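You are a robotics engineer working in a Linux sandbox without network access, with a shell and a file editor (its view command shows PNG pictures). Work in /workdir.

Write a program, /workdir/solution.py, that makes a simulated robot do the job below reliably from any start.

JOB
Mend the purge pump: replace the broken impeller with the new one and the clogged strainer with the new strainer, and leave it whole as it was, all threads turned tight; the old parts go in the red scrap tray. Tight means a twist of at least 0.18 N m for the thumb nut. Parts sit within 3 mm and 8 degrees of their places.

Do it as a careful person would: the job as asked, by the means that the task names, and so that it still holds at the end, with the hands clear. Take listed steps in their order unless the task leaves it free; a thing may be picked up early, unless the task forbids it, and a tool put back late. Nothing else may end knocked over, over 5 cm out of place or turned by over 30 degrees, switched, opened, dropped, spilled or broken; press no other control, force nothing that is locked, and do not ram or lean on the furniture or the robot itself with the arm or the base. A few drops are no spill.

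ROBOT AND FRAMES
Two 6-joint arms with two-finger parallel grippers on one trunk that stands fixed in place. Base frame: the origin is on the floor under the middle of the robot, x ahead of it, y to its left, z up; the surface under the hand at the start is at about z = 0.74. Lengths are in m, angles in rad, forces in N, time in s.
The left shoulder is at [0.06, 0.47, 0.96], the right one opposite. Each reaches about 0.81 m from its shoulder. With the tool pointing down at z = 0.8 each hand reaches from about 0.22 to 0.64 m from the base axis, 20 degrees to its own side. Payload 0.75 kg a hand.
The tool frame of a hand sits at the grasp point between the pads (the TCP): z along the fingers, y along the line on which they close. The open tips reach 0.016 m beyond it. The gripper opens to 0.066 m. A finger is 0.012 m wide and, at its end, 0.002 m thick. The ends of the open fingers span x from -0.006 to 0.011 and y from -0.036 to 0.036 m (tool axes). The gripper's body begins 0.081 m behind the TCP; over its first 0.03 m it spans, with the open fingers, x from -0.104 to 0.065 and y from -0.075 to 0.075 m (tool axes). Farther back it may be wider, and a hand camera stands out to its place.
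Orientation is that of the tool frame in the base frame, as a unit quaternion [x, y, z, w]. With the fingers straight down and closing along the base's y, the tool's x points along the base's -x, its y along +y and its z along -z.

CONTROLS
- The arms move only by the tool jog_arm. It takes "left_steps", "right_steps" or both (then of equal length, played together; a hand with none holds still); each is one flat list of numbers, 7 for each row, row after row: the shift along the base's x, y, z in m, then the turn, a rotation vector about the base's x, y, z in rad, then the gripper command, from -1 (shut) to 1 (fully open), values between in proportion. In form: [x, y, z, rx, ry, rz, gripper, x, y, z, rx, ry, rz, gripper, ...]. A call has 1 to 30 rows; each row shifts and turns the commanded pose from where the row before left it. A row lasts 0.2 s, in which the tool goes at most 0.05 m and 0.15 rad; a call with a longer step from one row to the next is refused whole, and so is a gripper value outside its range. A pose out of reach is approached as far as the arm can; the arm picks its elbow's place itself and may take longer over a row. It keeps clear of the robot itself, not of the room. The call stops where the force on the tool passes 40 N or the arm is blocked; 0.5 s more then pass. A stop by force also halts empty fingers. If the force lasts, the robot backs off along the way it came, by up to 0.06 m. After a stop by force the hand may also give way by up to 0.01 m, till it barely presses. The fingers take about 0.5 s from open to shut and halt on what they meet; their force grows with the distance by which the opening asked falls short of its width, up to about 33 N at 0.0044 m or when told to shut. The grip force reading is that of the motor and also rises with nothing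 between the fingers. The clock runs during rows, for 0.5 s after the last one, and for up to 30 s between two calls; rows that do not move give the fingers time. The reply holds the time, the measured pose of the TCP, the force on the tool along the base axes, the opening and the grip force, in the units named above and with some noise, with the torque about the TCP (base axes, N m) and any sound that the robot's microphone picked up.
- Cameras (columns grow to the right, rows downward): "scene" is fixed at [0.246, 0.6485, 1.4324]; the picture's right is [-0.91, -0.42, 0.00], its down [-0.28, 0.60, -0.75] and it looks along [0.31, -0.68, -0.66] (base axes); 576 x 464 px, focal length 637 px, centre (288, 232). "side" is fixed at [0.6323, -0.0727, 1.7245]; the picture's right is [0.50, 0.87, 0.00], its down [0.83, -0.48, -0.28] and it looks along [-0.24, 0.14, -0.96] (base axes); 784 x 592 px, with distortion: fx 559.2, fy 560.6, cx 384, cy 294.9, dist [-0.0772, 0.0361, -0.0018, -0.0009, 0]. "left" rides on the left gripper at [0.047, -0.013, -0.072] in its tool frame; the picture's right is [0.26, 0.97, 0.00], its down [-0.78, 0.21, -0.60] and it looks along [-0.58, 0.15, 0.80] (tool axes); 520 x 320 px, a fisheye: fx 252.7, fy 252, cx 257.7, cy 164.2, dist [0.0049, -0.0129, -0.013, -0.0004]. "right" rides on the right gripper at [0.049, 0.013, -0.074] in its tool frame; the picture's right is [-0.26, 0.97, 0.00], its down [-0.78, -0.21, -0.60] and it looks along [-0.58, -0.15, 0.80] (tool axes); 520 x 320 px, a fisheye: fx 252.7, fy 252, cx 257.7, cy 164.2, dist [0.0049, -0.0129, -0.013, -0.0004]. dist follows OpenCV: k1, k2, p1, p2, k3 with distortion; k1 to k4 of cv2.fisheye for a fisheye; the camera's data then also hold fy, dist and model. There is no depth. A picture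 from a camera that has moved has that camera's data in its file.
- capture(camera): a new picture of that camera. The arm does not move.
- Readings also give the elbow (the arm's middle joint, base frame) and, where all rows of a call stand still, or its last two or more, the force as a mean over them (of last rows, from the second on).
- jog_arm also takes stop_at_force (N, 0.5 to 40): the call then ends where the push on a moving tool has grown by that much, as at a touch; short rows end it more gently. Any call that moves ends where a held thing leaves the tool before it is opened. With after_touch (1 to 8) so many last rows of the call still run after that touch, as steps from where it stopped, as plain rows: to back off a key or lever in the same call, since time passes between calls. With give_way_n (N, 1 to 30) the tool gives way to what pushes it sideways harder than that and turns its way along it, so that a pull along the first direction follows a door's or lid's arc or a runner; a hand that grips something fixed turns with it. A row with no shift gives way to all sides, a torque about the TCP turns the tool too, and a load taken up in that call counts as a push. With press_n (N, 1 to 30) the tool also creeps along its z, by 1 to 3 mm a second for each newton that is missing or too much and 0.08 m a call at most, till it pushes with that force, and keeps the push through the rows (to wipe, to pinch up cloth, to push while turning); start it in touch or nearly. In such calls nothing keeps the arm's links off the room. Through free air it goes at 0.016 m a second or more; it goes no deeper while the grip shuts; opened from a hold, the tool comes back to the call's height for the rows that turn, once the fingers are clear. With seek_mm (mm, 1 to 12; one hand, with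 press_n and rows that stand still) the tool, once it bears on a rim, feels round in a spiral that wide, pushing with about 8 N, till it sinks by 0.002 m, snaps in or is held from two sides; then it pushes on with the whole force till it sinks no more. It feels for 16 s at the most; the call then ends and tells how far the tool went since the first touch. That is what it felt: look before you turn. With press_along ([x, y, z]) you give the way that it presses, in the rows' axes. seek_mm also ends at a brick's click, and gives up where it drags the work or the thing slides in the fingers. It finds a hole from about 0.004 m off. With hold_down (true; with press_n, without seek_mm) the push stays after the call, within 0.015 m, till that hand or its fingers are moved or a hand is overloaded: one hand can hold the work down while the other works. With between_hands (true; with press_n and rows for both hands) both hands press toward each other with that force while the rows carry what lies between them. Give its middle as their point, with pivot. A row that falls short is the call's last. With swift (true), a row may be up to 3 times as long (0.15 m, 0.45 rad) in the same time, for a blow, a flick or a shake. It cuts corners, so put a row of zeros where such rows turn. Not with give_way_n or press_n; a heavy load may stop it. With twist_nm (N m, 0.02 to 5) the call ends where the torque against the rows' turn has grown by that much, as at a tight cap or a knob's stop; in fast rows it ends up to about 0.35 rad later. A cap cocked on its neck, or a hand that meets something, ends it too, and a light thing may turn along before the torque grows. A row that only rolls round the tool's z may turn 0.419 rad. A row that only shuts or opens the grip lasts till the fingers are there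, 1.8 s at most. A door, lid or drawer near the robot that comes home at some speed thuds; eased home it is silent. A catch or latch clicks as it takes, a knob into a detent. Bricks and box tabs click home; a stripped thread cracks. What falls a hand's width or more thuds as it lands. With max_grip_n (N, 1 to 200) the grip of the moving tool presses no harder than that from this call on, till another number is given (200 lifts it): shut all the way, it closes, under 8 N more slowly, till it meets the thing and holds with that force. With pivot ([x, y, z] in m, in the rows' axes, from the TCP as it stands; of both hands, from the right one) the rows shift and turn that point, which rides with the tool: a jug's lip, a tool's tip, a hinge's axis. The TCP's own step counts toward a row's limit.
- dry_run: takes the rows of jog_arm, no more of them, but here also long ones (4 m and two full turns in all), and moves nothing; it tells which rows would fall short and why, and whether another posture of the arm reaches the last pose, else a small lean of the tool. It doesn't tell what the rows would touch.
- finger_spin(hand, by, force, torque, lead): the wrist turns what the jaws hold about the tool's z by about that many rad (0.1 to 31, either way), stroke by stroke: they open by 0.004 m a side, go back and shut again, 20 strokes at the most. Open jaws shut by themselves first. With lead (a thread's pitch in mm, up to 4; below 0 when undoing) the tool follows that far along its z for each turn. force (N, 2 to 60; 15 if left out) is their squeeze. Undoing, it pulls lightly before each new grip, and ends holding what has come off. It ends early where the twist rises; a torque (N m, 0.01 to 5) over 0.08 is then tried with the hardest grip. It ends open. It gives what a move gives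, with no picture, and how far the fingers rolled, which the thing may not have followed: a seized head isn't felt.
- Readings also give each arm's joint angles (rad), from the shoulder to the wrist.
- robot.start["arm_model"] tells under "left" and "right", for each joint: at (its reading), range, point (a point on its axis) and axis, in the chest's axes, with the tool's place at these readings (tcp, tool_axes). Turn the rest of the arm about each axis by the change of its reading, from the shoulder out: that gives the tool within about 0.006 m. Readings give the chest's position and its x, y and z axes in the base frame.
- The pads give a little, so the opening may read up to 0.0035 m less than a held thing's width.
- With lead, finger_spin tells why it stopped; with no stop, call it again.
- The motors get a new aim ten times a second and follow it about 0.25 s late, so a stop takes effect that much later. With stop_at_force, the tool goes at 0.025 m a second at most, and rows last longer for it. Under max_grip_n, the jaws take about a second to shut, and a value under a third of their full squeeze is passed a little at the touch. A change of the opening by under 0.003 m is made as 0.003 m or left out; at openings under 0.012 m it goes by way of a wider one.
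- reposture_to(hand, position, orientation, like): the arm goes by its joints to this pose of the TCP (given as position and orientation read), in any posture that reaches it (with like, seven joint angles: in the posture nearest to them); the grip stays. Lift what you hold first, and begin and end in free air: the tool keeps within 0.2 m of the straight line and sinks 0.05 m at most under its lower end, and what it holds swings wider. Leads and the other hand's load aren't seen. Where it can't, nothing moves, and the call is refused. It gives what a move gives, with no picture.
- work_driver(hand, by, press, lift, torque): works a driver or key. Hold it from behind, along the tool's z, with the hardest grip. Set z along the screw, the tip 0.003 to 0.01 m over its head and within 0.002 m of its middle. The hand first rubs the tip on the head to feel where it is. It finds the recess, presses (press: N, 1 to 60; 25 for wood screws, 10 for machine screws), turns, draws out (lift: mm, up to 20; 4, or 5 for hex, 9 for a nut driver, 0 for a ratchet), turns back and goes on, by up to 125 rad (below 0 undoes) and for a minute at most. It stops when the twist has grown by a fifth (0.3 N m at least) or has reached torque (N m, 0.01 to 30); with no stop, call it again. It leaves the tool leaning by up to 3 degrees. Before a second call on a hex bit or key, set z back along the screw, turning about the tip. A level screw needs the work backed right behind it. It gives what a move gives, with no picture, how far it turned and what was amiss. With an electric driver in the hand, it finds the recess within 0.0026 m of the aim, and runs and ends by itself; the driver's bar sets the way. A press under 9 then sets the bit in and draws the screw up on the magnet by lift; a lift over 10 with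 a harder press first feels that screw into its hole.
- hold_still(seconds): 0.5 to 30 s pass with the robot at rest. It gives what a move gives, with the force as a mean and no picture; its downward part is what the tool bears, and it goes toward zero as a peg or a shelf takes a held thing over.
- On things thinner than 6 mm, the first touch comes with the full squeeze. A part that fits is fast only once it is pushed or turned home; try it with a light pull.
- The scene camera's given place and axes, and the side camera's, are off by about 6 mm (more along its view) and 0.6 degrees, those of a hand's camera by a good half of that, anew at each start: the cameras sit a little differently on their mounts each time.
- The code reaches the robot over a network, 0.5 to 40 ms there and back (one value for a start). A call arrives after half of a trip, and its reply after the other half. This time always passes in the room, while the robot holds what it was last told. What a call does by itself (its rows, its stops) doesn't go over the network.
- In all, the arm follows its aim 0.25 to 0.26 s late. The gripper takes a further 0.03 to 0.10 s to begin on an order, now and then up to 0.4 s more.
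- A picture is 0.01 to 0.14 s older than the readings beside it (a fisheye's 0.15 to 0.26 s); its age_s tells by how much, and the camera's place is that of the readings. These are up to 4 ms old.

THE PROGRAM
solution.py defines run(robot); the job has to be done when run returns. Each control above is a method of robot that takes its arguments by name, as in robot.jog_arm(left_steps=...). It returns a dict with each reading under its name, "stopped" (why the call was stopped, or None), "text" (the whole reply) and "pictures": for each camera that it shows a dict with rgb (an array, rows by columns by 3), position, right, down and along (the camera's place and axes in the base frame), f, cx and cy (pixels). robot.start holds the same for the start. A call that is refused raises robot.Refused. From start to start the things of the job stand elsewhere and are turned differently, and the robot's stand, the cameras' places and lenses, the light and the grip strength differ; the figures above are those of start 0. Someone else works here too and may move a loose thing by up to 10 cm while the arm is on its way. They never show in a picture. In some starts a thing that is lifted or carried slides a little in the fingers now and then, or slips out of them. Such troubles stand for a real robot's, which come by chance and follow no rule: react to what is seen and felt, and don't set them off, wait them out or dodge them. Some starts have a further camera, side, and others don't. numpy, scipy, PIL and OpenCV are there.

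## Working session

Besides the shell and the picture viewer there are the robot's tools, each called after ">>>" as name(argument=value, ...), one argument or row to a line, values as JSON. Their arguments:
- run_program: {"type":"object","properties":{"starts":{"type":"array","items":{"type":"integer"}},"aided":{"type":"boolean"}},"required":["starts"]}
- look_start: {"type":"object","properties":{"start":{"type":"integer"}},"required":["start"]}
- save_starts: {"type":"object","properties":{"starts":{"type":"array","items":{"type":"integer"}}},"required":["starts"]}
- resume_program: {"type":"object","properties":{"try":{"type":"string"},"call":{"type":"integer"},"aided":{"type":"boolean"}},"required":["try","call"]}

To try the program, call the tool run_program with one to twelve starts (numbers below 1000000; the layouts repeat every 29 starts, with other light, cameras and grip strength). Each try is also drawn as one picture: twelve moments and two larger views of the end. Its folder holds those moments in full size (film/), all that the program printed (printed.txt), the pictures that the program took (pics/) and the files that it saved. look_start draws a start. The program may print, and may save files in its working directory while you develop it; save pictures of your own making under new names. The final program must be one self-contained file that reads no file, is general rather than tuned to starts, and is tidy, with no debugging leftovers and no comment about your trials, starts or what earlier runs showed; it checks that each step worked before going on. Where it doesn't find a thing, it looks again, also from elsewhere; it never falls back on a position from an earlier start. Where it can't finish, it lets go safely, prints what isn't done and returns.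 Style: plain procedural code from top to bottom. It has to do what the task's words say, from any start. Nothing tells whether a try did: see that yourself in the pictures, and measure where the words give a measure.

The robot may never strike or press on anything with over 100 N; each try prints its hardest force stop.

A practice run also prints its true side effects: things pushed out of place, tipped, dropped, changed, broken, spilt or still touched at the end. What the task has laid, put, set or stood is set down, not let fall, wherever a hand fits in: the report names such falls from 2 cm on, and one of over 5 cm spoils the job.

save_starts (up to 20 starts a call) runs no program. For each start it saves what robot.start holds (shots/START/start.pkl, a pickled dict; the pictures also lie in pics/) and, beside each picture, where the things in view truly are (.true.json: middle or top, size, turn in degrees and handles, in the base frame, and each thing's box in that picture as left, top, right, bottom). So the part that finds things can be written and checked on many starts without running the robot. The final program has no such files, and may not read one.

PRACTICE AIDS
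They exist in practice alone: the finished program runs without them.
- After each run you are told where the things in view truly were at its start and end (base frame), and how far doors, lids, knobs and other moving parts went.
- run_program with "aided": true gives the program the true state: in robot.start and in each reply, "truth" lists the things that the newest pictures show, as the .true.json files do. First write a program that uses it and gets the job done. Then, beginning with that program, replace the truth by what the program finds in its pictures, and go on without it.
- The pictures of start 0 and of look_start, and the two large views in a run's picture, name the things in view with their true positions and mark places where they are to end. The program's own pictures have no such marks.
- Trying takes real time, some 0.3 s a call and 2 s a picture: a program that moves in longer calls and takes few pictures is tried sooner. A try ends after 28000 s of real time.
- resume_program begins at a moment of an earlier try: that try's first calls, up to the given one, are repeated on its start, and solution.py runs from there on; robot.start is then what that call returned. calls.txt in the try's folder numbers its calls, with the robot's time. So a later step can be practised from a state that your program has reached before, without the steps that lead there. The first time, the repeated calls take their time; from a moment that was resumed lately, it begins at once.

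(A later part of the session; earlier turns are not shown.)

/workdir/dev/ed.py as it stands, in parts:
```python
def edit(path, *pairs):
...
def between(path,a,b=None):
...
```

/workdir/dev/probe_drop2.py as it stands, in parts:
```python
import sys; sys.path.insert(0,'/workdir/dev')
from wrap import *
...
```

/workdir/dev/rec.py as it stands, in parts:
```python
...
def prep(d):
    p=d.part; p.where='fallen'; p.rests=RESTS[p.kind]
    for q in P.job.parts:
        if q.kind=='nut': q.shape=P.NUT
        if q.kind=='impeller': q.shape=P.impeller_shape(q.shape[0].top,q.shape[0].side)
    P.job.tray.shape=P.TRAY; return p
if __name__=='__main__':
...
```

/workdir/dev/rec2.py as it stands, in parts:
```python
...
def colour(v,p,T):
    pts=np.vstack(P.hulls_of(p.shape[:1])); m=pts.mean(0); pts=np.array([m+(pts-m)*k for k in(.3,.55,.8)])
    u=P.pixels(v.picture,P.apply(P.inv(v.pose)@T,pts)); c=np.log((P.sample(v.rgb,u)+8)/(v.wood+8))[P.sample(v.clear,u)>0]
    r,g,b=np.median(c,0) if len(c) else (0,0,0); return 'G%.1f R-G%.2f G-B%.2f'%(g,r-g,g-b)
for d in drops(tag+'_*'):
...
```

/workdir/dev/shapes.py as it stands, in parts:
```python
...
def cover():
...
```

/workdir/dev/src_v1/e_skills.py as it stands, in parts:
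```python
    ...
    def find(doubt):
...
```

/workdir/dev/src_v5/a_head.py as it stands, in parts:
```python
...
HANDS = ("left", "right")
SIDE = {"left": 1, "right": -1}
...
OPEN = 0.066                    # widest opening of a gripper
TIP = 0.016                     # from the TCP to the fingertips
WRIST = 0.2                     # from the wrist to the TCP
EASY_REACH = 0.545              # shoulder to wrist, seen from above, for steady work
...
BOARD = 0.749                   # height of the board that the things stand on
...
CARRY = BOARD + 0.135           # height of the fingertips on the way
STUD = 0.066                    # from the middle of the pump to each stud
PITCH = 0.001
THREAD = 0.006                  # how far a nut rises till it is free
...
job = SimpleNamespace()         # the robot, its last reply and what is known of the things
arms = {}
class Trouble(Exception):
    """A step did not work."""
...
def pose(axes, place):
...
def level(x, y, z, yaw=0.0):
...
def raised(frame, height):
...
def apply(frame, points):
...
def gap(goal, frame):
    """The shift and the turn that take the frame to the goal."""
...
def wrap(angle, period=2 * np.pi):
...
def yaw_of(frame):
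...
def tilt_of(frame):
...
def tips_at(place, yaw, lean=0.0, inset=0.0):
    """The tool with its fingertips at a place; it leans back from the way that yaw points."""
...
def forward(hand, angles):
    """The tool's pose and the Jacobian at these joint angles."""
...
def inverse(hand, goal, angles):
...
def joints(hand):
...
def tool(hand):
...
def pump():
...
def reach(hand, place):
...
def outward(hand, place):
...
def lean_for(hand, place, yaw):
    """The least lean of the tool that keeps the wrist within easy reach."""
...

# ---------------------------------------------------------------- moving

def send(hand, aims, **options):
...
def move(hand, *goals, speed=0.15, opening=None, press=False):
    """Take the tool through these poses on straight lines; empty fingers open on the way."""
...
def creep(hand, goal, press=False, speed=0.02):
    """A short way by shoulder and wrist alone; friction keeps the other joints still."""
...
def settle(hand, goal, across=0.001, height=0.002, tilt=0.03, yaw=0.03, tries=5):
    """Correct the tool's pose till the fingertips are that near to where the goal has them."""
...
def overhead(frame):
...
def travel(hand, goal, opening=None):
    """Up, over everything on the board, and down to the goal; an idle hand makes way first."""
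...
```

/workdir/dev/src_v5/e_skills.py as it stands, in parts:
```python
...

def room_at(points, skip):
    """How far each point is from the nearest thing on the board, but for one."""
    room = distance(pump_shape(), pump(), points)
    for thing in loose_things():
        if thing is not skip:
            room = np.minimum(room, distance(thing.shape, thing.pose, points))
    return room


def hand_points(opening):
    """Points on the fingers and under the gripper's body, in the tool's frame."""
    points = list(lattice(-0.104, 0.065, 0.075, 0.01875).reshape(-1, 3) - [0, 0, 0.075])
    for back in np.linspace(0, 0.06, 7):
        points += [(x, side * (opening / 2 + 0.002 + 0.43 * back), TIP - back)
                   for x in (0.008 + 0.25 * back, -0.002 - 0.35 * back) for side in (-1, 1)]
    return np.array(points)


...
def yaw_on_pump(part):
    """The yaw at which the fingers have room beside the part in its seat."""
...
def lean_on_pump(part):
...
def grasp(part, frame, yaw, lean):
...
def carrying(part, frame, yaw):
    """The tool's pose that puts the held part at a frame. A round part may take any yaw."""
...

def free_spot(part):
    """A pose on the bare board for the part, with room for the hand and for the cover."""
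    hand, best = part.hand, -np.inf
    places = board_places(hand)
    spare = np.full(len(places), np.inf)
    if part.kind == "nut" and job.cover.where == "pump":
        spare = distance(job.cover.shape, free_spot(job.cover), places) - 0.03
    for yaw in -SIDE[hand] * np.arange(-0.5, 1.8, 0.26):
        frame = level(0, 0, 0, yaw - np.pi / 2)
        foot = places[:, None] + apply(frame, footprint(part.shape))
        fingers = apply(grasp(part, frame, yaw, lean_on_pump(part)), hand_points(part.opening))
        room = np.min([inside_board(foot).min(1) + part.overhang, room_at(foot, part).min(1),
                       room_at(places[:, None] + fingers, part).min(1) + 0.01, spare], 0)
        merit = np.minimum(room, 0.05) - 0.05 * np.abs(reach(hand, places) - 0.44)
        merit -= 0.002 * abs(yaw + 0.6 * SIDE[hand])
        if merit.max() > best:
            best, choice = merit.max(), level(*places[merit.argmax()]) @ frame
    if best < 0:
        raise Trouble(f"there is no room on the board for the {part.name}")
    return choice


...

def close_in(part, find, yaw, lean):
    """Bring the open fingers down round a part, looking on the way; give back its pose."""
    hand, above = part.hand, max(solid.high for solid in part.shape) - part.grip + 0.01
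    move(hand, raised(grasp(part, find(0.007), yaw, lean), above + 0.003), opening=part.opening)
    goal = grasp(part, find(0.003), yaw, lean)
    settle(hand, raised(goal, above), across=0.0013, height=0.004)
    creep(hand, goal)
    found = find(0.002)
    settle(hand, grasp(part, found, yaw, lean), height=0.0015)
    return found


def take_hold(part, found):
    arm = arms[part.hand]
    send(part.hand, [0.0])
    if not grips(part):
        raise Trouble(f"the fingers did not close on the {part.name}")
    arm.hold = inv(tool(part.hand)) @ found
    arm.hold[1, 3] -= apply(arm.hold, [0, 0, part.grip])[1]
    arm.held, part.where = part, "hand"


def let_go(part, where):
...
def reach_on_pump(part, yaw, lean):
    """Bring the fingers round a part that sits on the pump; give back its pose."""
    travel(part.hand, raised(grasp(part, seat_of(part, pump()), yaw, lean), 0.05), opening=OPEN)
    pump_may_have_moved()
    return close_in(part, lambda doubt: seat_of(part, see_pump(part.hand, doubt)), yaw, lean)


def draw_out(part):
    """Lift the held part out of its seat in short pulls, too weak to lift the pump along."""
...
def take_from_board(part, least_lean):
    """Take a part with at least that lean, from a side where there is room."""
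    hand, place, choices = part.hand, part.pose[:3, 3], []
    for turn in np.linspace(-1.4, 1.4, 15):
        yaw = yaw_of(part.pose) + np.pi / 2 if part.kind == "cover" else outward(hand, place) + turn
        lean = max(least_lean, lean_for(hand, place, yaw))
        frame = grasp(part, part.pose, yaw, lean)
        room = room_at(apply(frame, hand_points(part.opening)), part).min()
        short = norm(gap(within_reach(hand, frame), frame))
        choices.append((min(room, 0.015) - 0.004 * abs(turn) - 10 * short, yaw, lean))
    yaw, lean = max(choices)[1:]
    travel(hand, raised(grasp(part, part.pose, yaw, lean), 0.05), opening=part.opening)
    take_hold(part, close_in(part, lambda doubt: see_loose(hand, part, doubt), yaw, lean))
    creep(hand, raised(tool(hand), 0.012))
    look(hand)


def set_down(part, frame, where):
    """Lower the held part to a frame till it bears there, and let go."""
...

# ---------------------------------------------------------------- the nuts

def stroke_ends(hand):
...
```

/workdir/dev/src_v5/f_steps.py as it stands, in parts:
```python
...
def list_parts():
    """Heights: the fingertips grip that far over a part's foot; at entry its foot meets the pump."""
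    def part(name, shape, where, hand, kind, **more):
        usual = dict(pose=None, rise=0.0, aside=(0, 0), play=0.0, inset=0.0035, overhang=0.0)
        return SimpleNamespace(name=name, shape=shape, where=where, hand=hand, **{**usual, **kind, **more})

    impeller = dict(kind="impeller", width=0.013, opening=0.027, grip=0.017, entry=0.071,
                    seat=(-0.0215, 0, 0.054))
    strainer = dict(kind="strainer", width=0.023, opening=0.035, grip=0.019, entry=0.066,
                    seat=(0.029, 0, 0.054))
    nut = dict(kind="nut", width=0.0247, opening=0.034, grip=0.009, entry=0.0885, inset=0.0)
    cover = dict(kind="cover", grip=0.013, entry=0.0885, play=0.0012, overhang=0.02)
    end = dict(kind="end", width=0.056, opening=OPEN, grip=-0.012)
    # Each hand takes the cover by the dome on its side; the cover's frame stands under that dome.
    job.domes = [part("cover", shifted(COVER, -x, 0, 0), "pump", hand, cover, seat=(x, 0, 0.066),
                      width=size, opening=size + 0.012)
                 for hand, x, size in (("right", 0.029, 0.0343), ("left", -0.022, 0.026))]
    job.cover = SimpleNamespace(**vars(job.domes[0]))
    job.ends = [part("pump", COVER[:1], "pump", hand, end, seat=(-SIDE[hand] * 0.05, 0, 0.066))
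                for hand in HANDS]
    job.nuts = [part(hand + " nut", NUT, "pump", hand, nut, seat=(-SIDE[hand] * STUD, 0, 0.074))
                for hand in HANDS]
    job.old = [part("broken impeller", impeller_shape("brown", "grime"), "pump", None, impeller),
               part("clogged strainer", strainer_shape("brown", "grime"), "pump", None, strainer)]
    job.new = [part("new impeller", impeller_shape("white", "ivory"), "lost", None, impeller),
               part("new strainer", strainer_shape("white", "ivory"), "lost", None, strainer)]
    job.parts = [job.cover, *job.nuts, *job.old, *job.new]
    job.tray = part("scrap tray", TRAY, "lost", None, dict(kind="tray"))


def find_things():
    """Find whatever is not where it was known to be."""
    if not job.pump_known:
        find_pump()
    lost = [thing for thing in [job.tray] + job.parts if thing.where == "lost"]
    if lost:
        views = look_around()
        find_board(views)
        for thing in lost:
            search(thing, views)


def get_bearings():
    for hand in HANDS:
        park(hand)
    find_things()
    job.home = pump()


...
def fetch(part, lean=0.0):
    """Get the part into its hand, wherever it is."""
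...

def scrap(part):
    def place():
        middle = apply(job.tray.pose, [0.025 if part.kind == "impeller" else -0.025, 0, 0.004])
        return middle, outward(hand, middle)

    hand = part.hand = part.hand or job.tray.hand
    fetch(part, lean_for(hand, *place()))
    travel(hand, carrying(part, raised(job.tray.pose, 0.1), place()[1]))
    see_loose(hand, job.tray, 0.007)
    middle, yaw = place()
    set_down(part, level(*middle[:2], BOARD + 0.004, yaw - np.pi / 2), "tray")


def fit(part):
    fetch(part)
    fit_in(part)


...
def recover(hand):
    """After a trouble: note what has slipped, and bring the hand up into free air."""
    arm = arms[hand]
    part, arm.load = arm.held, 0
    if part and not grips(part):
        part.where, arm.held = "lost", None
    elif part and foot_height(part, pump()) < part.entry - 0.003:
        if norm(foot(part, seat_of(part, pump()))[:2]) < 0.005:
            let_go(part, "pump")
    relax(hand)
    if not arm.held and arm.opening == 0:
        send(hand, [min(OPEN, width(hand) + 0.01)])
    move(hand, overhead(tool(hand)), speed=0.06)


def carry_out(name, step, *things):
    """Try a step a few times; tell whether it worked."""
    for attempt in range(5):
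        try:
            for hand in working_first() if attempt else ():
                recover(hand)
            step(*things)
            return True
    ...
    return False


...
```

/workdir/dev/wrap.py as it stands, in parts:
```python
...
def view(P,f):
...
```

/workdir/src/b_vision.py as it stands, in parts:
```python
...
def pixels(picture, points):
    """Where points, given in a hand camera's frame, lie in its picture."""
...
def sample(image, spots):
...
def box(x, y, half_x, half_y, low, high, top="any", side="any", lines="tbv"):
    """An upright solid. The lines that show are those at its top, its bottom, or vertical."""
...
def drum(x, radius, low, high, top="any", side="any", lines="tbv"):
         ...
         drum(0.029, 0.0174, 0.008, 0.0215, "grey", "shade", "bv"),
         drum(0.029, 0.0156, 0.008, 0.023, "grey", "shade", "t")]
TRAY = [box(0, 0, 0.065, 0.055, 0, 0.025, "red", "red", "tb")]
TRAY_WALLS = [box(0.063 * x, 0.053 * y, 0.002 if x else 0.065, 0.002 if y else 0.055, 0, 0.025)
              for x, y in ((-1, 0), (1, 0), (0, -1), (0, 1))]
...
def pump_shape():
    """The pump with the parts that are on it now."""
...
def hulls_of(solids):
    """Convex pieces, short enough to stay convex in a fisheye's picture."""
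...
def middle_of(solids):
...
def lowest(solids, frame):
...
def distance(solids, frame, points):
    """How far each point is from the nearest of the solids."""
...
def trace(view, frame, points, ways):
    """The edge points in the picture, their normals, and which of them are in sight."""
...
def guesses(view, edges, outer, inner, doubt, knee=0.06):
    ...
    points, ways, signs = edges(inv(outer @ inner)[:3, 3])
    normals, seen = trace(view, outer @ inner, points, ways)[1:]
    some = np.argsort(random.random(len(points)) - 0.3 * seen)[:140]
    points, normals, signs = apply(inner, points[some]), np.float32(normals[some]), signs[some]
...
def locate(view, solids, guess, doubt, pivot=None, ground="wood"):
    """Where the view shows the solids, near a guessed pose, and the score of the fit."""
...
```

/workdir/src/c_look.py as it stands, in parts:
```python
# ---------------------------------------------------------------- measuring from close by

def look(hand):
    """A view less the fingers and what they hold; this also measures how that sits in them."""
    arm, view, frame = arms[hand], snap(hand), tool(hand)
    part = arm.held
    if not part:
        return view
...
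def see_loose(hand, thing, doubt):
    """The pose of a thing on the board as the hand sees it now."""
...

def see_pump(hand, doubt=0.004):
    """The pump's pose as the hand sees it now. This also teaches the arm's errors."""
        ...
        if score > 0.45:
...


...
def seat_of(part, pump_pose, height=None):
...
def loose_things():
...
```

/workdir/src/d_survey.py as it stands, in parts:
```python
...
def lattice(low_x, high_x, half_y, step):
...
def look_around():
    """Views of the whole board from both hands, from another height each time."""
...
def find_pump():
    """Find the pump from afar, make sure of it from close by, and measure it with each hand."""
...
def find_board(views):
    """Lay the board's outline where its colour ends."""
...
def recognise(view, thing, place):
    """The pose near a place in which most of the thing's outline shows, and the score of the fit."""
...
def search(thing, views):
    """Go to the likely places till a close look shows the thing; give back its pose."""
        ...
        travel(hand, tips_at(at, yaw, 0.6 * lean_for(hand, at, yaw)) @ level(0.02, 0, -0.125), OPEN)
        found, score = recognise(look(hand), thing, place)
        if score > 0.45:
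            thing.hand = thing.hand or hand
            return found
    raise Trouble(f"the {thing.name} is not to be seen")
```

```bash
cd /workdir; cat > /tmp/e4.py <<'EOF'
import sys; sys.path.insert(0,'/workdir/dev')
from ed import *
edit('b_vision.py',
("""         drum(0.029, 0.0156, 0.008, 0.023, "grey", "shade", "t")]""","""         drum(0.029, 0.0156, 0.008, 0.023, "grey", "shade", "t"),
         box(0, 0, 0.0797, 0.0267, -1e-5, 0.001, "grey", "grey", "b")]"""),
("""    normals, seen = trace(view, outer @ inner, points, ways)[1:]
""","""    if len(points) == 0:
        return np.zeros((1, 6))
    normals, seen = trace(view, outer @ inner, points, ways)[1:]
"""))
edit('c_look.py',
("""def see_pump(""",'''def see_fallen(part, doubt):
    """The pose of a part that lies anyhow, as its hand sees it now."""
    tilt = 0.1 if doubt > 0.005 else 0.01
    doubts = [doubt] * 3 + [tilt, tilt, 1e-6 if part.shape[0].round else tilt]
    pivot = part.pose @ level(*middle_of(part.shape))
    part.pose, score = locate(look(part.hand), part.shape, part.pose, doubts, pivot, "any")
    if score < 0.3:
        raise Trouble(f"the {part.name} does not show where it lay")
    return part.pose


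def tinted(view, part, frame):
    """Whether the view shows the part's own colour where it would lie."""
    points, (low, high) = np.vstack(hulls_of(part.shape[:1])), TINTS[part.shape[0].top]
    points = points.mean(0) + (points - points.mean(0)) * np.reshape([0.3, 0.55, 0.8], (3, 1, 1))
    spots = pixels(view.picture, apply(inv(view.pose) @ frame, points))
    red, green, blue = np.log((sample(view.rgb, spots) + 8) / (view.wood + 8)).T
    tint = np.transpose([green, red - green, green - blue])
    return np.mean(((tint > low) & (tint < high)).all(-1) * sample(view.clear, spots)) > 0.45


def see_pump('''),
("""# ---------------------------------------------------------------- measuring from close by
""","""# ---------------------------------------------------------------- measuring from close by

# Green, red over green, and green over blue: their ranges as logarithms, relative to the board.
TINTS = {"brass": ((-3, -0.3, 0.12), (1, 0.35, 2)), "brown": ((-3, -0.08, -0.1), (0, 0.25, 0.35)),
         "white": ((-1, -0.22, -0.35), (1, 0, -0.08)), "grey": ((-1, -0.25, -0.37), (1, -0.05, -0.15))}

"""))
edit('d_survey.py',
("""        if score > 0.45:
            thing.hand = thing.hand or hand
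            return found
    raise Trouble""","""        if score > 0.43 and (thing.where == "lost" or tinted(view, thing, found)):
            thing.hand = thing.hand or hand
            return found
    if thing.hand and thing is not job.tray:
        thing.where = "fallen"
    raise Trouble"""),
("""        found, score = recognise(look(hand), thing, place)
""","""        view = look(hand)
        found, score = recognise(view, thing, place)
"""))
edit('e_skills.py',
('''def room_at(points, skip):
    """How far each point is from the nearest thing on the board, but for one."""
    room = distance(pump_shape(), pump(), points)
    for thing in loose_things():
        if thing is not skip:
            room = np.minimum(room, distance(thing.shape, thing.pose, points))
    return room
''','''def room_at(points, skip):
    """How far each point is from the nearest thing on the board, but for one."""
    room = distance(pump_shape(), pump(), points)
    for thing in loose_things():
        if thing is not skip:
            room = np.minimum(room, distance(thing.shape, thing.pose, points))
    return np.minimum(room, distance(TRAY_WALLS, job.tray.pose, points))
'''),
('''    """Points on the fingers and under the gripper's body, in the tool's frame."""
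    points = list(lattice(-0.104, 0.065, 0.075, 0.01875).reshape(-1, 3) - [0, 0, 0.075])
''','''    """Points on the fingers and on the gripper's body, in the tool's frame."""
    body = lattice(-0.104, 0.065, 0.075, 0.01875)
    points = [*body.reshape(-1, 3) - [0, 0, 0.075], *body[::3, ::2].reshape(-1, 3) - [0, 0, 0.125]]
'''),
('''def free_spot(part):
    """A pose on the bare board for the part, with room for the hand and for the cover."""
    hand, best = part.hand, -np.inf
''','''def free_spot(part, leans=None):
    """A pose on the bare board for the part, with room for the leaning hand and for the cover."""
    hand, best, leans = part.hand, -np.inf, leans or [lean_on_pump(part)]
'''),
("""        fingers = apply(grasp(part, frame, yaw, lean_on_pump(part)), hand_points(part.opening))
""","""        grasps = [grasp(part, frame, yaw, lean) for lean in leans]
        fingers = np.vstack([apply(each, hand_points(part.opening)) for each in grasps])
"""),
("""        merit -= 0.002 * abs(yaw + 0.6 * SIDE[hand])
        if merit.max() > best:
            best, choice = merit.max(), level(*places[merit.argmax()]) @ frame
    if best < 0:
""","""        merit -= 0.002 * abs(yaw + 0.6 * SIDE[hand]) + (room < 0.002)
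        merit -= 0.2 * np.maximum(reach((part.owner or part).hand, places) - 0.55, 0)
        for lean, each in zip(leans, grasps):
            wrists = places + apply(each, [0, 0, -WRIST])
            merit -= abs(lean) * np.maximum(np.abs(reach(hand, wrists) - 0.43) - 0.08, 0)
        if merit.max() > best:
            best, choice = merit.max(), level(*places[merit.argmax()]) @ frame
    if best < -0.5:
"""),
(between('e_skills.py','def close_in(','def take_hold('),'''def short_of(goal, height):
    """The pose from which the open fingers slide down to the goal."""
    return level(*height * ([0, 0, 1] - goal[2, 1] * goal[:3, 1])) @ goal


def close_in(part, find, goal_for):
    """Bring the open fingers down round a part, looking on the way; give back its pose."""
    hand, above = part.hand, max(solid.high for solid in part.shape) - part.grip + 0.01
    move(hand, short_of(goal_for(find(0.007)), above + 0.003), opening=part.opening)
    goal = goal_for(find(0.003))
    settle(hand, short_of(goal, above), across=0.0013, height=0.004)
    creep(hand, goal)
    found = find(0.002)
    settle(hand, goal_for(found), height=0.0015)
    return found


'''),
("""    return close_in(part, lambda doubt: seat_of(part, see_pump(part.hand, doubt)), yaw, lean)
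""","""    return close_in(part, lambda doubt: seat_of(part, see_pump(part.hand, doubt)),
                    lambda frame: grasp(part, frame, yaw, lean))
"""),
("""    take_hold(part, close_in(part, lambda doubt: see_loose(hand, part, doubt), yaw, lean))
""","""    take_hold(part, close_in(part, lambda doubt: see_loose(hand, part, doubt),
                             lambda frame: grasp(part, frame, yaw, lean)))
"""),
("""# ---------------------------------------------------------------- the nuts
""",'''# ---------------------------------------------------------------- parts that have fallen

def look_in_seat(part):
    """See whether the part has dropped into its seat."""
    hand, part.rise, part.aside = part.hand, THREAD * (part.kind == "nut"), (0, 0)
    goal = grasp(part, seat_of(part, pump()), yaw_on_pump(part), lean_on_pump(part))
    travel(hand, raised(goal, 0.06), OPEN)
    view, part.where = look(hand), "pump"
    found = locate(view, pump_shape(), pump(), [0.007] * 3 + [0.035] * 3, tool(hand))[0]
    found, score = locate(view, part.shape, seat_of(part, found), [0.0005] * 3 + [0.005] * 3, None, "any")
    if score < 0.45 or not tinted(view, part, found):
        part.where = "fallen"


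def handles(part, hand):
    """Ways to hold a fallen part, as usual or by its widest ring: a stand-in, its yaws and leans."""
    ring, yaws = part.shape[0], np.arange(24) * np.pi / 12
    usual = {**vars(part), "hand": hand, "owner": part, "entry": part.pose[2, 3] - BOARD + 0.015}
    yield SimpleNamespace(**usual, depth=0.0), yaws if ring.round else [np.pi / 2], np.linspace(*LEANS, 10)
    wide = dict(width=2 * ring.half[0] - 0.001, opening=2 * ring.half[0] + 0.013,
                grip=(ring.low + ring.high) / 2, inset=0.003)
    for depth in (0.001, 0.005) if ring.round else ():
        yield SimpleNamespace(**{**usual, **wide}, depth=depth), yaws, np.linspace(-np.pi, np.pi, 65)


def choose_handle(part):
    """The stand-in and grasp that turn the part most nearly upright, where the hand has room."""
    floor, choices = lowest(part.shape, part.pose), []
    floor = floor if floor < BOARD + 0.012 else BOARD
    for hand in HANDS:
        for handle, yaws, leans in handles(part, hand):
            points = hand_points(handle.opening)
            for yaw, lean in ((yaw, lean) for yaw in yaws for lean in leans):
                local = grasp(handle, np.eye(4), yaw, lean) @ level(0, 0, handle.depth)
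                goal = part.pose @ local
                wrist = apply(goal, [0, 0, -WRIST])
                if goal[2, 2] > -0.69 or abs(reach(hand, wrist) - 0.435) > 0.14 or wrist[0] < 0.23:
                    continue
                placed = apply(goal, points)
                room = np.minimum(room_at(placed, job.tray), placed[:, 2] - floor)
                crowded = (np.maximum(1 - room / (0.005 - 0.1 * points[:, 2]), 0) ** 2).sum()
                cost = max(abs(lean - np.clip(lean, *LEANS)), 0.1) + 0.6 * (hand != part.hand)
                cost += 0.5 * crowded + 0.3 * goal[2, 2] + 2 * goal[2, 1] ** 2 + 0.1 * (handle.depth == 0.001)
                if crowded < 4:
                    choices.append((cost, handle, local))
    for cost, handle, local in sorted(choices, key=lambda choice: choice[0]):
        if attainable(handle.hand, part.pose @ local):
            return handle, local
    raise Trouble(f"no hand gets at the {part.name}")


def lay_down(handle):
    """Lay a part that had fallen on a free spot, as nearly upright as the hand can lean."""
    hand, part, hold = handle.hand, handle.owner, arms[handle.hand].hold
    tilt, lean = min((tilt_of(tips_at(0, 0, lean) @ hold), lean) for lean in np.linspace(*LEANS, 55))
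    place = free_spot(handle, LEANS if tilt > 0.3 else [lean, 0])
    goal = grasp(handle, place, yaw_of(place) + np.pi / 2, lean)
    goal = raised(goal, max(BOARD - lowest(part.shape, goal @ hold), 0.004 - handle.grip))
    move(hand, overhead(tool(hand)), speed=0.1)
    move(hand, tips_at(apply(tool(hand), [0, 0, TIP]), yaw_of(tool(hand))))
    travel(hand, raised(goal, 0.015))
    for _ in range(2):
        creep(hand, raised(tool(hand), goal[2, 3] - tool(hand)[2, 3] - 0.001), press=True)
    let_go(handle, "board")
    move(hand, raised(tool(hand), 0.04), speed=0.06)
    if tilt < 0.1 and hand == part.hand:
        part.where, part.pose = "board", handle.pose
        see_loose(hand, part, 0.004)


def stand_up(part):
    handle, local = choose_handle(part)
    travel(handle.hand, short_of(part.pose @ local, 0.03) @ level(0, 0, -0.025), handle.opening)
    take_hold(handle, close_in(handle, lambda doubt: see_fallen(handle, doubt), lambda frame: frame @ local))
    draw_out(handle)
    lay_down(handle)


# ---------------------------------------------------------------- the nuts
'''))
edit('a_head.py',
("""STUD = 0.066 ""","""LEANS = (-0.6, 0.75)            # how far the tool can lean with its fingertips on the board
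STUD = 0.066 """),
("""# ---------------------------------------------------------------- moving
""",'''def attainable(hand, goal):
    """Whether the arm takes this pose with its elbow and wrist well away from their ends."""
    angles = inverse(hand, goal, joints(hand))
    there = norm(gap(goal, forward(hand, angles)[0])) < 1e-4
    return there and angles[2] > 0.6 and 0.45 < angles[4] < 1.85 and abs(wrap(angles[5])) < 2.7


# ---------------------------------------------------------------- moving
'''))
edit('f_steps.py',
("pose=None, rise","pose=None, owner=None, rise"),
(between('f_steps.py','def find_things(','def get_bearings('),'''def find(thing, views):
    """Find a thing. A part that has fallen, or a nut that is too far off, is laid out anew."""
    found = thing.pose = search(thing, views)
    middle = apply(found, middle_of(thing.shape))
    if thing.where == "lost" and (thing.kind != "nut" or reach(thing.hand, middle) < EASY_REACH + 0.01):
        thing.where, thing.pose = "board", level(*found[:3, 3], yaw_of(found))
    elif any(thing is old for old in job.old) and distance(TRAY, job.tray.pose, middle) == 0:
        thing.where = "tray"
    else:
        thing.where = "fallen"
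        stand_up(thing)


def missing(*states):
    return [thing for thing in [job.tray] + job.parts if thing.where in states]


def find_things():
    """Find whatever is not where it was known to be."""
    if not job.pump_known:
        find_pump()
    for part in missing("fallen"):
        look_in_seat(part)
    for _ in range(6):
        if not missing("lost", "fallen"):
            return
        views = look_around()
        find_board(views)
        for thing in missing("lost", "fallen"):
            find(thing, views)
    raise Trouble("a fallen part does not come to stand")


'''),
(between('f_steps.py','def scrap(','def fit('),'''def place_in_tray(hand):
    """A place on the tray's floor with room round it, and the yaw from which to come."""
    spots = [(0.025, 0), (-0.025, 0), (0.03, 0.02), (0.03, -0.02), (-0.03, 0.02), (-0.03, -0.02)]
    places = apply(job.tray.pose, [(x, y, 0.004) for x, y in spots])
    place = places[np.argmax(np.minimum(room_at(places, job.tray), 0.03))]
    return place, outward(hand, place)


def scrap(part):
    find_things()
    if part.where != "tray":
        hand = part.hand = part.hand or job.tray.hand
        fetch(part, lean_for(hand, *place_in_tray(hand)))
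        travel(hand, carrying(part, raised(job.tray.pose, 0.1), place_in_tray(hand)[1]))
        see_loose(hand, job.tray, 0.007)
        place, yaw = place_in_tray(hand)
        set_down(part, level(*place[:2], BOARD + 0.004, yaw - np.pi / 2), "tray")


'''),
("""        part.where, arm.held = "lost", None""","""        part.where, arm.held = "fallen", None"""),
("""    move(hand, overhead(tool(hand)), speed=0.06)
""","""    move(hand, overhead(tool(hand)), speed=0.06)
    if arm.held and arm.held.owner:
        lay_down(arm.held)
"""),
("for attempt in range(5):","for attempt in range(7):"))
EOF
python3 /tmp/e4.py; python3 - <<'EOF'
import sys; sys.path.insert(0,'/workdir/dev')
from ed import *
edit('f_steps.py',
("""                    seat=(-0.0215, 0, 0.054))""","""                    seat=(-0.0215, 0, 0.054), rests=(0, 0.5, 2.27))"""),
("""                    seat=(0.029, 0, 0.054))""","""                    seat=(0.029, 0, 0.054), rests=(0, 0.8, np.pi / 2))"""),
("""entry=0.0885, inset=0.0)""","""entry=0.0885, inset=0.0,
               rests=(0, 0.82, np.pi / 2, np.pi))"""),
("""play=0.0012, overhang=0.02)""","""play=0.0012, overhang=0.02,
                 rests=(0, -2.27, 2.27, np.pi))"""),
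('''    """Heights: the fingertips grip that far over a part's foot; at entry its foot meets the pump."""''',
'''    """The fingertips grip that far over a part's foot; at the height of entry its foot meets the
    pump; rests are the tilts at which it may come to lie."""'''))
EOF
cd dev; sed -i "s/    P.job.tray.shape=P.TRAY; return p/    for q in P.job.parts+[P.job.tray]: q.owner=None\n    P.job.cover.shape=P.shifted(P.COVER,-P.job.cover.seat[0],0,0); P.job.tray.shape=P.TRAY; return p/" rec.py; sed -i "s/return 'G%.1f R-G%.2f G-B%.2f'%(g,r-g,g-b)/return 'G%.1f %.2f %.2f %s'%(g,r-g,g-b,P.tinted(v,p,T))/" rec2.py
python3 rec2.py 023 > /tmp/a.txt & python3 rec2.py 024 > /tmp/b.txt; wait; grep -E "false.*True|^[0-9].*False" /tmp/b.txt; cat /tmp/a.txt | grep -v "false.*False"
```

```text
      false 0.61 G-0.1 -0.05 -0.14 True
      false 0.54 G-0.1 0.06 0.03 True
      false 0.60 G-0.6 -0.16 -0.27 True
0.1   left nut         t180 -> 179 0.65 e [-1  1  0] G0.0 -0.01 0.19 True
0.2   right nut        t0   ->   0 0.60 e [3 3 1] G0.2 -0.15 0.31 True
0.3   right nut        t180 -> 179 0.67 e [3 3 1] G0.1 -0.05 0.49 True
1.1   left nut         t180 -> 179 0.62 e [-5  1  0] G-0.5 0.14 0.76 True
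1.2   right nut        t180 -> 179 0.64 e [0 0 0] G-1.1 0.20 1.02 True
1.3   cover            t0   ->   0 0.71 e [-4  2  1] G-0.2 -0.18 -0.31 True
10.1  left nut         t180 -> 179 0.71 e [1 0 1] G-0.4 0.10 0.69 True
10.2  right nut        t90  ->  89 0.56 e [ 5  2 -1] G-0.4 0.15 0.81 True
11.1  left nut         t0   ->   2 0.62 e [ 1  1 -4] G-0.2 0.07 0.62 True
11.2  left nut         t180 -> 179 0.69 e [ 0  2 -1] G-0.0 0.05 0.63 True
11.3  right nut        t0   ->   4 0.69 e [ 5  3 -6] G-0.9 0.19 0.96 True
11.4  right nut        t90  ->  90 0.62 e [1 2 0] G-0.5 0.18 0.77 True
12.1  left nut         t180 -> 179 0.58 e [0 0 1] G-0.6 0.16 0.75 True
12.2  right nut        t0   ->   1 0.66 e [ 3  0 -3] G-0.4 0.01 0.84 True
12.3  right nut        t47  ->  46 0.69 e [ 1 -3 -1] G-0.3 0.08 0.78 True
2.1   left nut         t180 -> 179 0.61 e [-1  0 -1] G-0.5 0.10 0.67 True
2.2   right nut        t0   ->   2 0.78 e [ 2  1 -4] G-1.0 0.23 0.93 True
2.3   right nut        t90  ->  89 0.67 e [2 4 0] G-0.6 0.18 0.63 True
4.1   left nut         t90  ->  89 0.66 e [2 0 0] G-0.5 0.16 0.79 True
4.2   right nut        t90  ->  90 0.53 e [ 5  1 -1] G-0.3 0.08 0.58 True
5.1   left nut         t180 -> 179 0.66 e [ 0 -2  0] G-1.0 0.19 0.96 True
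5.2   right nut        t90  ->  90 0.56 e [ 0 -1  0] G-0.7 0.20 0.71 True
5.3   cover            t130 ->   2 0.33 e [-1  0 -2] G-0.5 -0.17 -0.30 True
7.1   left nut         t47  ->  47 0.63 e [-4  1 -2] G-0.6 0.25 1.02 True
7.2   right nut        t90  ->  90 0.53 e [-3  0  0] G-0.9 0.21 0.92 True
7.3   cover            t180 ->  27 0.44 e [-6 -6 16] G-0.2 -0.18 -0.31 True
9.1   left nut         t90  ->  89 0.46 e [-2 -1  0] G-0.1 0.04 0.54 True
9.2   right nut        t180 -> 179 0.66 e [-3 -1  1] G-0.2 0.07 0.60 True
9.3   cover            t0   ->   0 0.74 e [-4  0  1] G-0.3 -0.17 -0.29 True
```

```bash
cd /workdir && ls && ls src dev && wc -l src/*.py && cat src/a_head.py
```

```text
dev
pics
runs
shots
solution.py
src
start0
v
dev:
__pycache__
aimlog.py
ba.py
build.py
calls.py
col.py
cross.py
dd.py
devsol.py
drag.py
ed.py
fing.py
geo.py
hy.py
hy2.py
idn.py
idn2.py
idn3.py
jl.py
kin.py
lg.py
m1.py
m2.py
mot.py
mot_old.py
o.sh
p1.pkl
p1.py
p2.pkl
p2.py
p3.py
pl.py
plan.py
plot.py
probe_009.py
probe_014.py
probe_drop.py
probe_drop2.py
probe_nuts.py
rec.py
rec2.py
sag.pkl
sag.py
shapes.py
show.png
show.py
slip.py
src_v1
src_v2
src_v3
src_v4
src_v5
stud.png
stud2.png
studb.py
studc.py
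studd.py
stude.py
studv.py
summ.sh
sv.py
sv2.py
sv3.py
vis.py
wrap.py

src:
a_head.py
b_vision.py
c_look.py
d_survey.py
e_skills.py
f_steps.py
  366 src/a_head.py
  383 src/b_vision.py
  111 src/c_look.py
  197 src/d_survey.py
  456 src/e_skills.py
  223 src/f_steps.py
 1736 total
"""Mend the purge pump: open it, swap the impeller and the strainer, and close it tight.

The arms are soft and their readings are some millimetres off, so every grasp and fit is
measured with the hand's own camera, by laying the outline of the thing over the picture.
Poses are 4 x 4 matrices. A thing's frame stands at its foot, with z up.
"""
from types import SimpleNamespace

import cv2
import numpy as np
from numpy.linalg import inv, norm
from scipy.optimize import least_squares
from scipy.spatial.transform import Rotation

HANDS = ("left", "right")
SIDE = {"left": 1, "right": -1}
JOINTS = [0, 1, 3, 4, 5, 6]     # the readings of the six joints that move
DOWN = np.diag([-1.0, 1.0, -1.0])
OPEN = 0.066                    # widest opening of a gripper
TIP = 0.016                     # from the TCP to the fingertips
WRIST = 0.2                     # from the wrist to the TCP
EASY_REACH = 0.545              # shoulder to wrist, seen from above, for steady work
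FULL_REACH = 0.59               # shoulder to wrist at the most
BOARD = 0.749                   # height of the board that the things stand on
BOARD_HALF = np.array([0.317, 0.17])
CARRY = BOARD + 0.135           # height of the fingertips on the way
LEANS = (-0.6, 0.75)            # how far the tool can lean with its fingertips on the board
STUD = 0.066                    # from the middle of the pump to each stud
PITCH = 0.001
THREAD = 0.006                  # how far a nut rises till it is free
STROKE = 1.8                    # how far the fingers can turn a nut beside the domes
TWIST = 0.22                    # a tight nut takes this torque, with the wrist's friction
FIRM = 0.17                     # the noisy readings have to pass it by that much in all

job = SimpleNamespace()         # the robot, its last reply and what is known of the things
arms = {}


class Trouble(Exception):
    """A step did not work."""


# ---------------------------------------------------------------- poses

def rot(vector):
    angle = norm(vector)
    if angle < 1e-12:
        return np.eye(3)
    x, y, z = np.asarray(vector) / angle
    cross = np.array([[0, -z, y], [z, 0, -x], [-y, x, 0]])
    return np.eye(3) + np.sin(angle) * cross + (1 - np.cos(angle)) * cross @ cross


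def pose(axes, place):
    frame = np.eye(4)
    frame[:3, :3], frame[:3, 3] = axes, place
    return frame


def level(x, y, z, yaw=0.0):
    return pose(rot([0, 0, yaw]), [x, y, z])


def nudge(change):
    return pose(rot(change[3:]), change[:3])


def raised(frame, height):
    return level(0, 0, height) @ frame


def apply(frame, points):
    return np.asarray(points, float) @ frame[:3, :3].T + frame[:3, 3]


def gap(goal, frame):
    """The shift and the turn that take the frame to the goal."""
    turn = Rotation.from_matrix(goal[:3, :3] @ frame[:3, :3].T).as_rotvec()
    return np.r_[goal[:3, 3] - frame[:3, 3], turn]


def partway(frame, change, share):
    return pose(rot(change[3:] * share) @ frame[:3, :3], frame[:3, 3] + change[:3] * share)


def square(axes):
    return Rotation.from_matrix(axes).as_matrix()


def wrap(angle, period=2 * np.pi):
    return (angle + period / 2) % period - period / 2


def yaw_of(frame):
    return np.arctan2(-frame[0, 1], frame[1, 1])


def tilt_of(frame):
    return np.arccos(np.clip(frame[2, 2], -1, 1))


def tips_at(place, yaw, lean=0.0, inset=0.0):
    """The tool with its fingertips at a place; it leans back from the way that yaw points."""
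    return pose(rot([0, 0, yaw]) @ rot([0, -lean, 0]) @ DOWN, place) @ level(-inset, 0, -TIP)


# ---------------------------------------------------------------- the arms' geometry

def arm_model(start, hand):
    given, chest = start["arm_model"][hand], np.array(start["chest position"])
    tcp = pose(square(np.array(given["tool_axes"]).T), given["tcp"] + chest)
    point, axis = np.array(given["point"])[JOINTS] + chest, np.array(given["axis"])[JOINTS]
    axis /= norm(axis, axis=1)[:, None]
    sign = np.r_[np.ones(5), -np.sign(axis[5] @ tcp[:3, 2])]    # a positive roll unscrews
    point[5], axis[5] = tcp[:3, 3], -tcp[:3, 2]
    return SimpleNamespace(tcp=tcp, point=point, axis=axis, sign=sign,
                           at=np.array(given["at"])[JOINTS] * sign)


def forward(hand, angles):
    """The tool's pose and the Jacobian at these joint angles."""
    model, frame, points, axes = arms[hand].model, np.eye(4), [], []
    for point, axis, angle in zip(model.point, model.axis, angles - model.at):
        points.append(apply(frame, point))
        axes.append(frame[:3, :3] @ axis)
        turn = rot(axis * angle)
        frame = frame @ pose(turn, point - turn @ point)
    frame = frame @ model.tcp
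    return frame, np.vstack([np.cross(axes, frame[:3, 3] - points).T, np.transpose(axes)])


def inverse(hand, goal, angles):
    for _ in range(40):
        frame, jacobian = forward(hand, angles)
        miss = gap(goal, frame)
        if np.abs(miss).max() < 1e-7:
            break
        change = np.linalg.solve(jacobian.T @ jacobian + 1e-7 * np.eye(6), jacobian.T @ miss)
        angles = angles + change * min(1, 0.3 / np.abs(change).max())
    return angles


def joints(hand):
    return np.array(job.reply[hand + "_joint angles"])[JOINTS] * arms[hand].model.sign


def width(hand):
    return job.reply[hand + "_width"]


def errors(hand):
    """What is known of the errors of the six joint readings and of the camera's mount."""
    return job.state[12 * HANDS.index(hand):][:12]


def true_forward(hand, angles):
    return forward(hand, angles + errors(hand)[:6])


def true_inverse(hand, goal, angles):
    offset = errors(hand)[:6]
    return inverse(hand, within_reach(hand, goal), angles + offset) - offset


def tool(hand):
    return true_forward(hand, joints(hand))[0]


def mount(hand):
    return nudge(errors(hand)[6:]) @ arms[hand].mount


def pump():
    return level(job.state[24], job.state[25], BOARD, job.state[26])


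def learn(slopes, miss, noise):
    """A Kalman step on the errors of both arms and the place of the pump."""
    gain = job.doubt @ slopes.T @ inv(slopes @ job.doubt @ slopes.T + np.diag(np.square(noise)))
    job.state = job.state + gain @ miss
    job.doubt = job.doubt - gain @ slopes @ job.doubt


def shoulder(hand):
    return arms[hand].model.point[1]


def reach(hand, place):
    return norm(np.asarray(place)[..., :2] - shoulder(hand)[:2], axis=-1)


def outward(hand, place):
    return np.arctan2(place[1] - shoulder(hand)[1], place[0] - shoulder(hand)[0])


def lean_for(hand, place, yaw):
    """The least lean of the tool that keeps the wrist within easy reach."""
    for lean in np.arange(0, 0.7, 0.02):
        wrist = apply(tips_at(place, yaw, lean), [0, 0, -WRIST])
        if reach(hand, wrist) < EASY_REACH + 0.14 * max(0, lean - 0.45):
            break
    return lean


def within_reach(hand, goal):
    """The goal, drawn level towards the shoulder as far as the arm's length asks."""
    wrist = apply(goal, [0, 0, -WRIST]) - shoulder(hand)
    excess = max(0, 1 - np.sqrt(FULL_REACH ** 2 - wrist[2] ** 2) / norm(wrist[:2]))
    return level(*(-excess * wrist[:2]), 0) @ goal


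def attainable(hand, goal):
    """Whether the arm takes this pose with its elbow and wrist well away from their ends."""
    angles = inverse(hand, goal, joints(hand))
    there = norm(gap(goal, forward(hand, angles)[0])) < 1e-4
    return there and angles[2] > 0.6 and 0.45 < angles[4] < 1.85 and abs(wrap(angles[5])) < 2.7


# ---------------------------------------------------------------- moving

def send(hand, aims, **options):
    """Jog through joint aims; a plain number among them is a new opening of the fingers."""
    arm, rows = arms[hand], []
    for aim in aims:
        if np.isscalar(aim):
            arm.opening, aim = aim, arm.aim
        start = forward(hand, arm.aim)[0]
        if np.array_equal(aim[:5], arm.aim[:5]):
            change = np.r_[0, 0, 0, start[:3, 2] * (arm.aim[5] - aim[5])]
            count = int(norm(change) / 0.415) + 1
        else:
            change = gap(forward(hand, aim)[0], start)
            count = int(max(norm(change[:3]) / 0.049, norm(change[3:]) / 0.149)) + 1
        rows += [[*(change / count), 2 * arm.opening / OPEN - 1]] * count
        arm.aim = aim
    for first in range(0, len(rows), 30):
        steps = {hand + "_steps": np.ravel(rows[first:first + 30]).tolist()}
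        job.reply = job.robot.jog_arm(**steps, **options)
        if job.reply["stopped"] or "out of reach" in job.reply["text"]:
            arm.load = 0
            arm.aim = aim_for(hand, joints(hand))
            raise Trouble(f"the {hand} arm {job.reply['stopped'] or 'fell short'}")


def aim_for(hand, angles, way=0):
    """The aim that holds these angles against the sag, or drives them one way against friction."""
    frame, jacobian = forward(hand, angles)
    tool_lever = np.cross(jacobian[3:].T, frame[:3, 2])[:, 2]
    arm_lever = jacobian[2] - WRIST * tool_lever
    sag = arm_lever * [0, 0.0414, 0.0204, 0, 0, 0] + tool_lever * [0, 0, 0, 0.005, 0.005, 0]
    play = np.array([0.0021, 0.0024 - 0.0243 * arm_lever[1], 0.0056, 0.0021, 0.0024, 0.0014])
    return angles + sag + way * play + arms[hand].load * (jacobian[2] / 220 + 0.033 * way * play)


def follow(hand, path, press=False):
    """Drive the joints along a path; then ease off, unless the hand is to keep pressing."""
    arm, way, aims = arms[hand], np.zeros(6), []
    for before, angles in zip([joints(hand)] + path, path):
        if np.abs(angles - before)[:5].max() > 0.6 or angles[2] < 0.45:
            raise Trouble(f"the {hand} arm can't go that way smoothly")
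        way = np.where(np.abs(angles - before) > 3e-4, np.sign(angles - before), way)
        aims.append(aim_for(hand, angles, way))
    send(hand, aims + aims[-1:] + ([] if press else [aim_for(hand, path[-1])]))
    if not press:       # the sum of the rows drifts off the true command; the joints tell by how much
        arm.aim = arm.aim + 0.12 * np.clip(aim_for(hand, joints(hand)) - arm.aim, -0.03, 0.03)


def move(hand, *goals, speed=0.15, opening=None, press=False):
    """Take the tool through these poses on straight lines; empty fingers open on the way."""
    if opening and not arms[hand].held:
        arms[hand].opening = opening
    start, path = tool(hand), [joints(hand)]
    for goal in goals:
        goal = within_reach(hand, goal)
        change, first = gap(goal, start), len(path)
        count = int(max(norm(change[:3]) / (0.2 * speed), norm(change[3:]) / 0.12)) + 1
        for share in np.arange(1, count + 1) / count:
            path.append(true_inverse(hand, partway(start, change, share), path[-1]))
        rolls = np.linspace(path[first - 1][5], wrap(path[-1][5]), count + 1)[1:]
        for angles, roll in zip(path[first:], rolls):
            angles[5] = roll
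        start = goal
    follow(hand, path[1:], press)


def tip_state(hand, angles):
    """Pose and Jacobian of the point between the fingertips."""
    frame, jacobian = true_forward(hand, angles)
    jacobian[:3] += np.cross(jacobian[3:].T, TIP * frame[:3, 2]).T
    return frame @ level(0, 0, TIP), jacobian


def creep(hand, goal, press=False, speed=0.02):
    """A short way by shoulder and wrist alone; friction keeps the other joints still."""
    angles, path = joints(hand), []
    start, end = apply(tool(hand), [0, 0, TIP]), apply(goal, [0, 0, TIP])
    for place in np.linspace(start, end, int(norm(end - start) / (0.2 * speed)) + 2)[1:]:
        angles = angles.copy()
        for _ in range(2):
            frame, jacobian = tip_state(hand, angles)
            angles[[1, 3, 4]] += np.linalg.solve(jacobian[:3, [1, 3, 4]], place - frame[:3, 3])
        path.append(angles)
    follow(hand, path, press)


def settle(hand, goal, across=0.001, height=0.002, tilt=0.03, yaw=0.03, tries=5):
    """Correct the tool's pose till the fingertips are that near to where the goal has them."""
    extra = np.zeros(6)
    for attempt in range(tries):
        angles = joints(hand)
        frame, jacobian = tip_state(hand, angles)
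        miss = gap(goal @ level(0, 0, TIP), frame)
        if norm(miss[3:5]) > tilt and attempt < tries - 2:
            rows, used = range(6), range(6)
        elif abs(miss[2]) > height:
            rows, used = [0, 1, 2, 5], [1, 3, 4, 5]
        elif norm(miss[:2]) > across or abs(miss[5]) > yaw:
            rows, used = [0, 1, 5], [3, 4, 5]
        else:
            return
        change = np.zeros(6)
        change[used] = np.linalg.solve(jacobian[np.ix_(rows, used)], miss[rows])
        change *= (np.abs(change) > 0.0015) * min(1, 0.2 / np.abs(change).max())
        follow(hand, [angles + change + extra * ((change + extra) * change > 0)])
        extra += 0.35 * (angles + change - joints(hand)) * (change != 0)


def relax(hand):
    send(hand, [aim_for(hand, joints(hand))])


def rolled(hand, roll):
    return np.r_[arms[hand].aim[:5], roll]


def overhead(frame):
    return raised(frame, max(0, CARRY - apply(frame, [0, 0, TIP])[2]))


def other(hand):
    return HANDS[hand == "left"]


def travel(hand, goal, opening=None):
    """Up, over everything on the board, and down to the goal; an idle hand makes way first."""
    if not arms[other(hand)].parked and not arms[other(hand)].load:
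        park(other(hand))
    fly(hand, goal, opening)


def fly(hand, goal, opening):
    arms[hand].parked = False
    if overhead(tool(hand))[2, 3] > tool(hand)[2, 3] + 0.01:
        move(hand, overhead(tool(hand)), speed=0.1)
    move(hand, overhead(goal), overhead(goal), goal, opening=opening)


def park(hand):
    fly(hand, tips_at([0.28, 0.42 * SIDE[hand], 0.98], 0), OPEN)
    arms[hand].parked = True


def working_first():
    return sorted(HANDS, key=lambda hand: arms[hand].parked)
```

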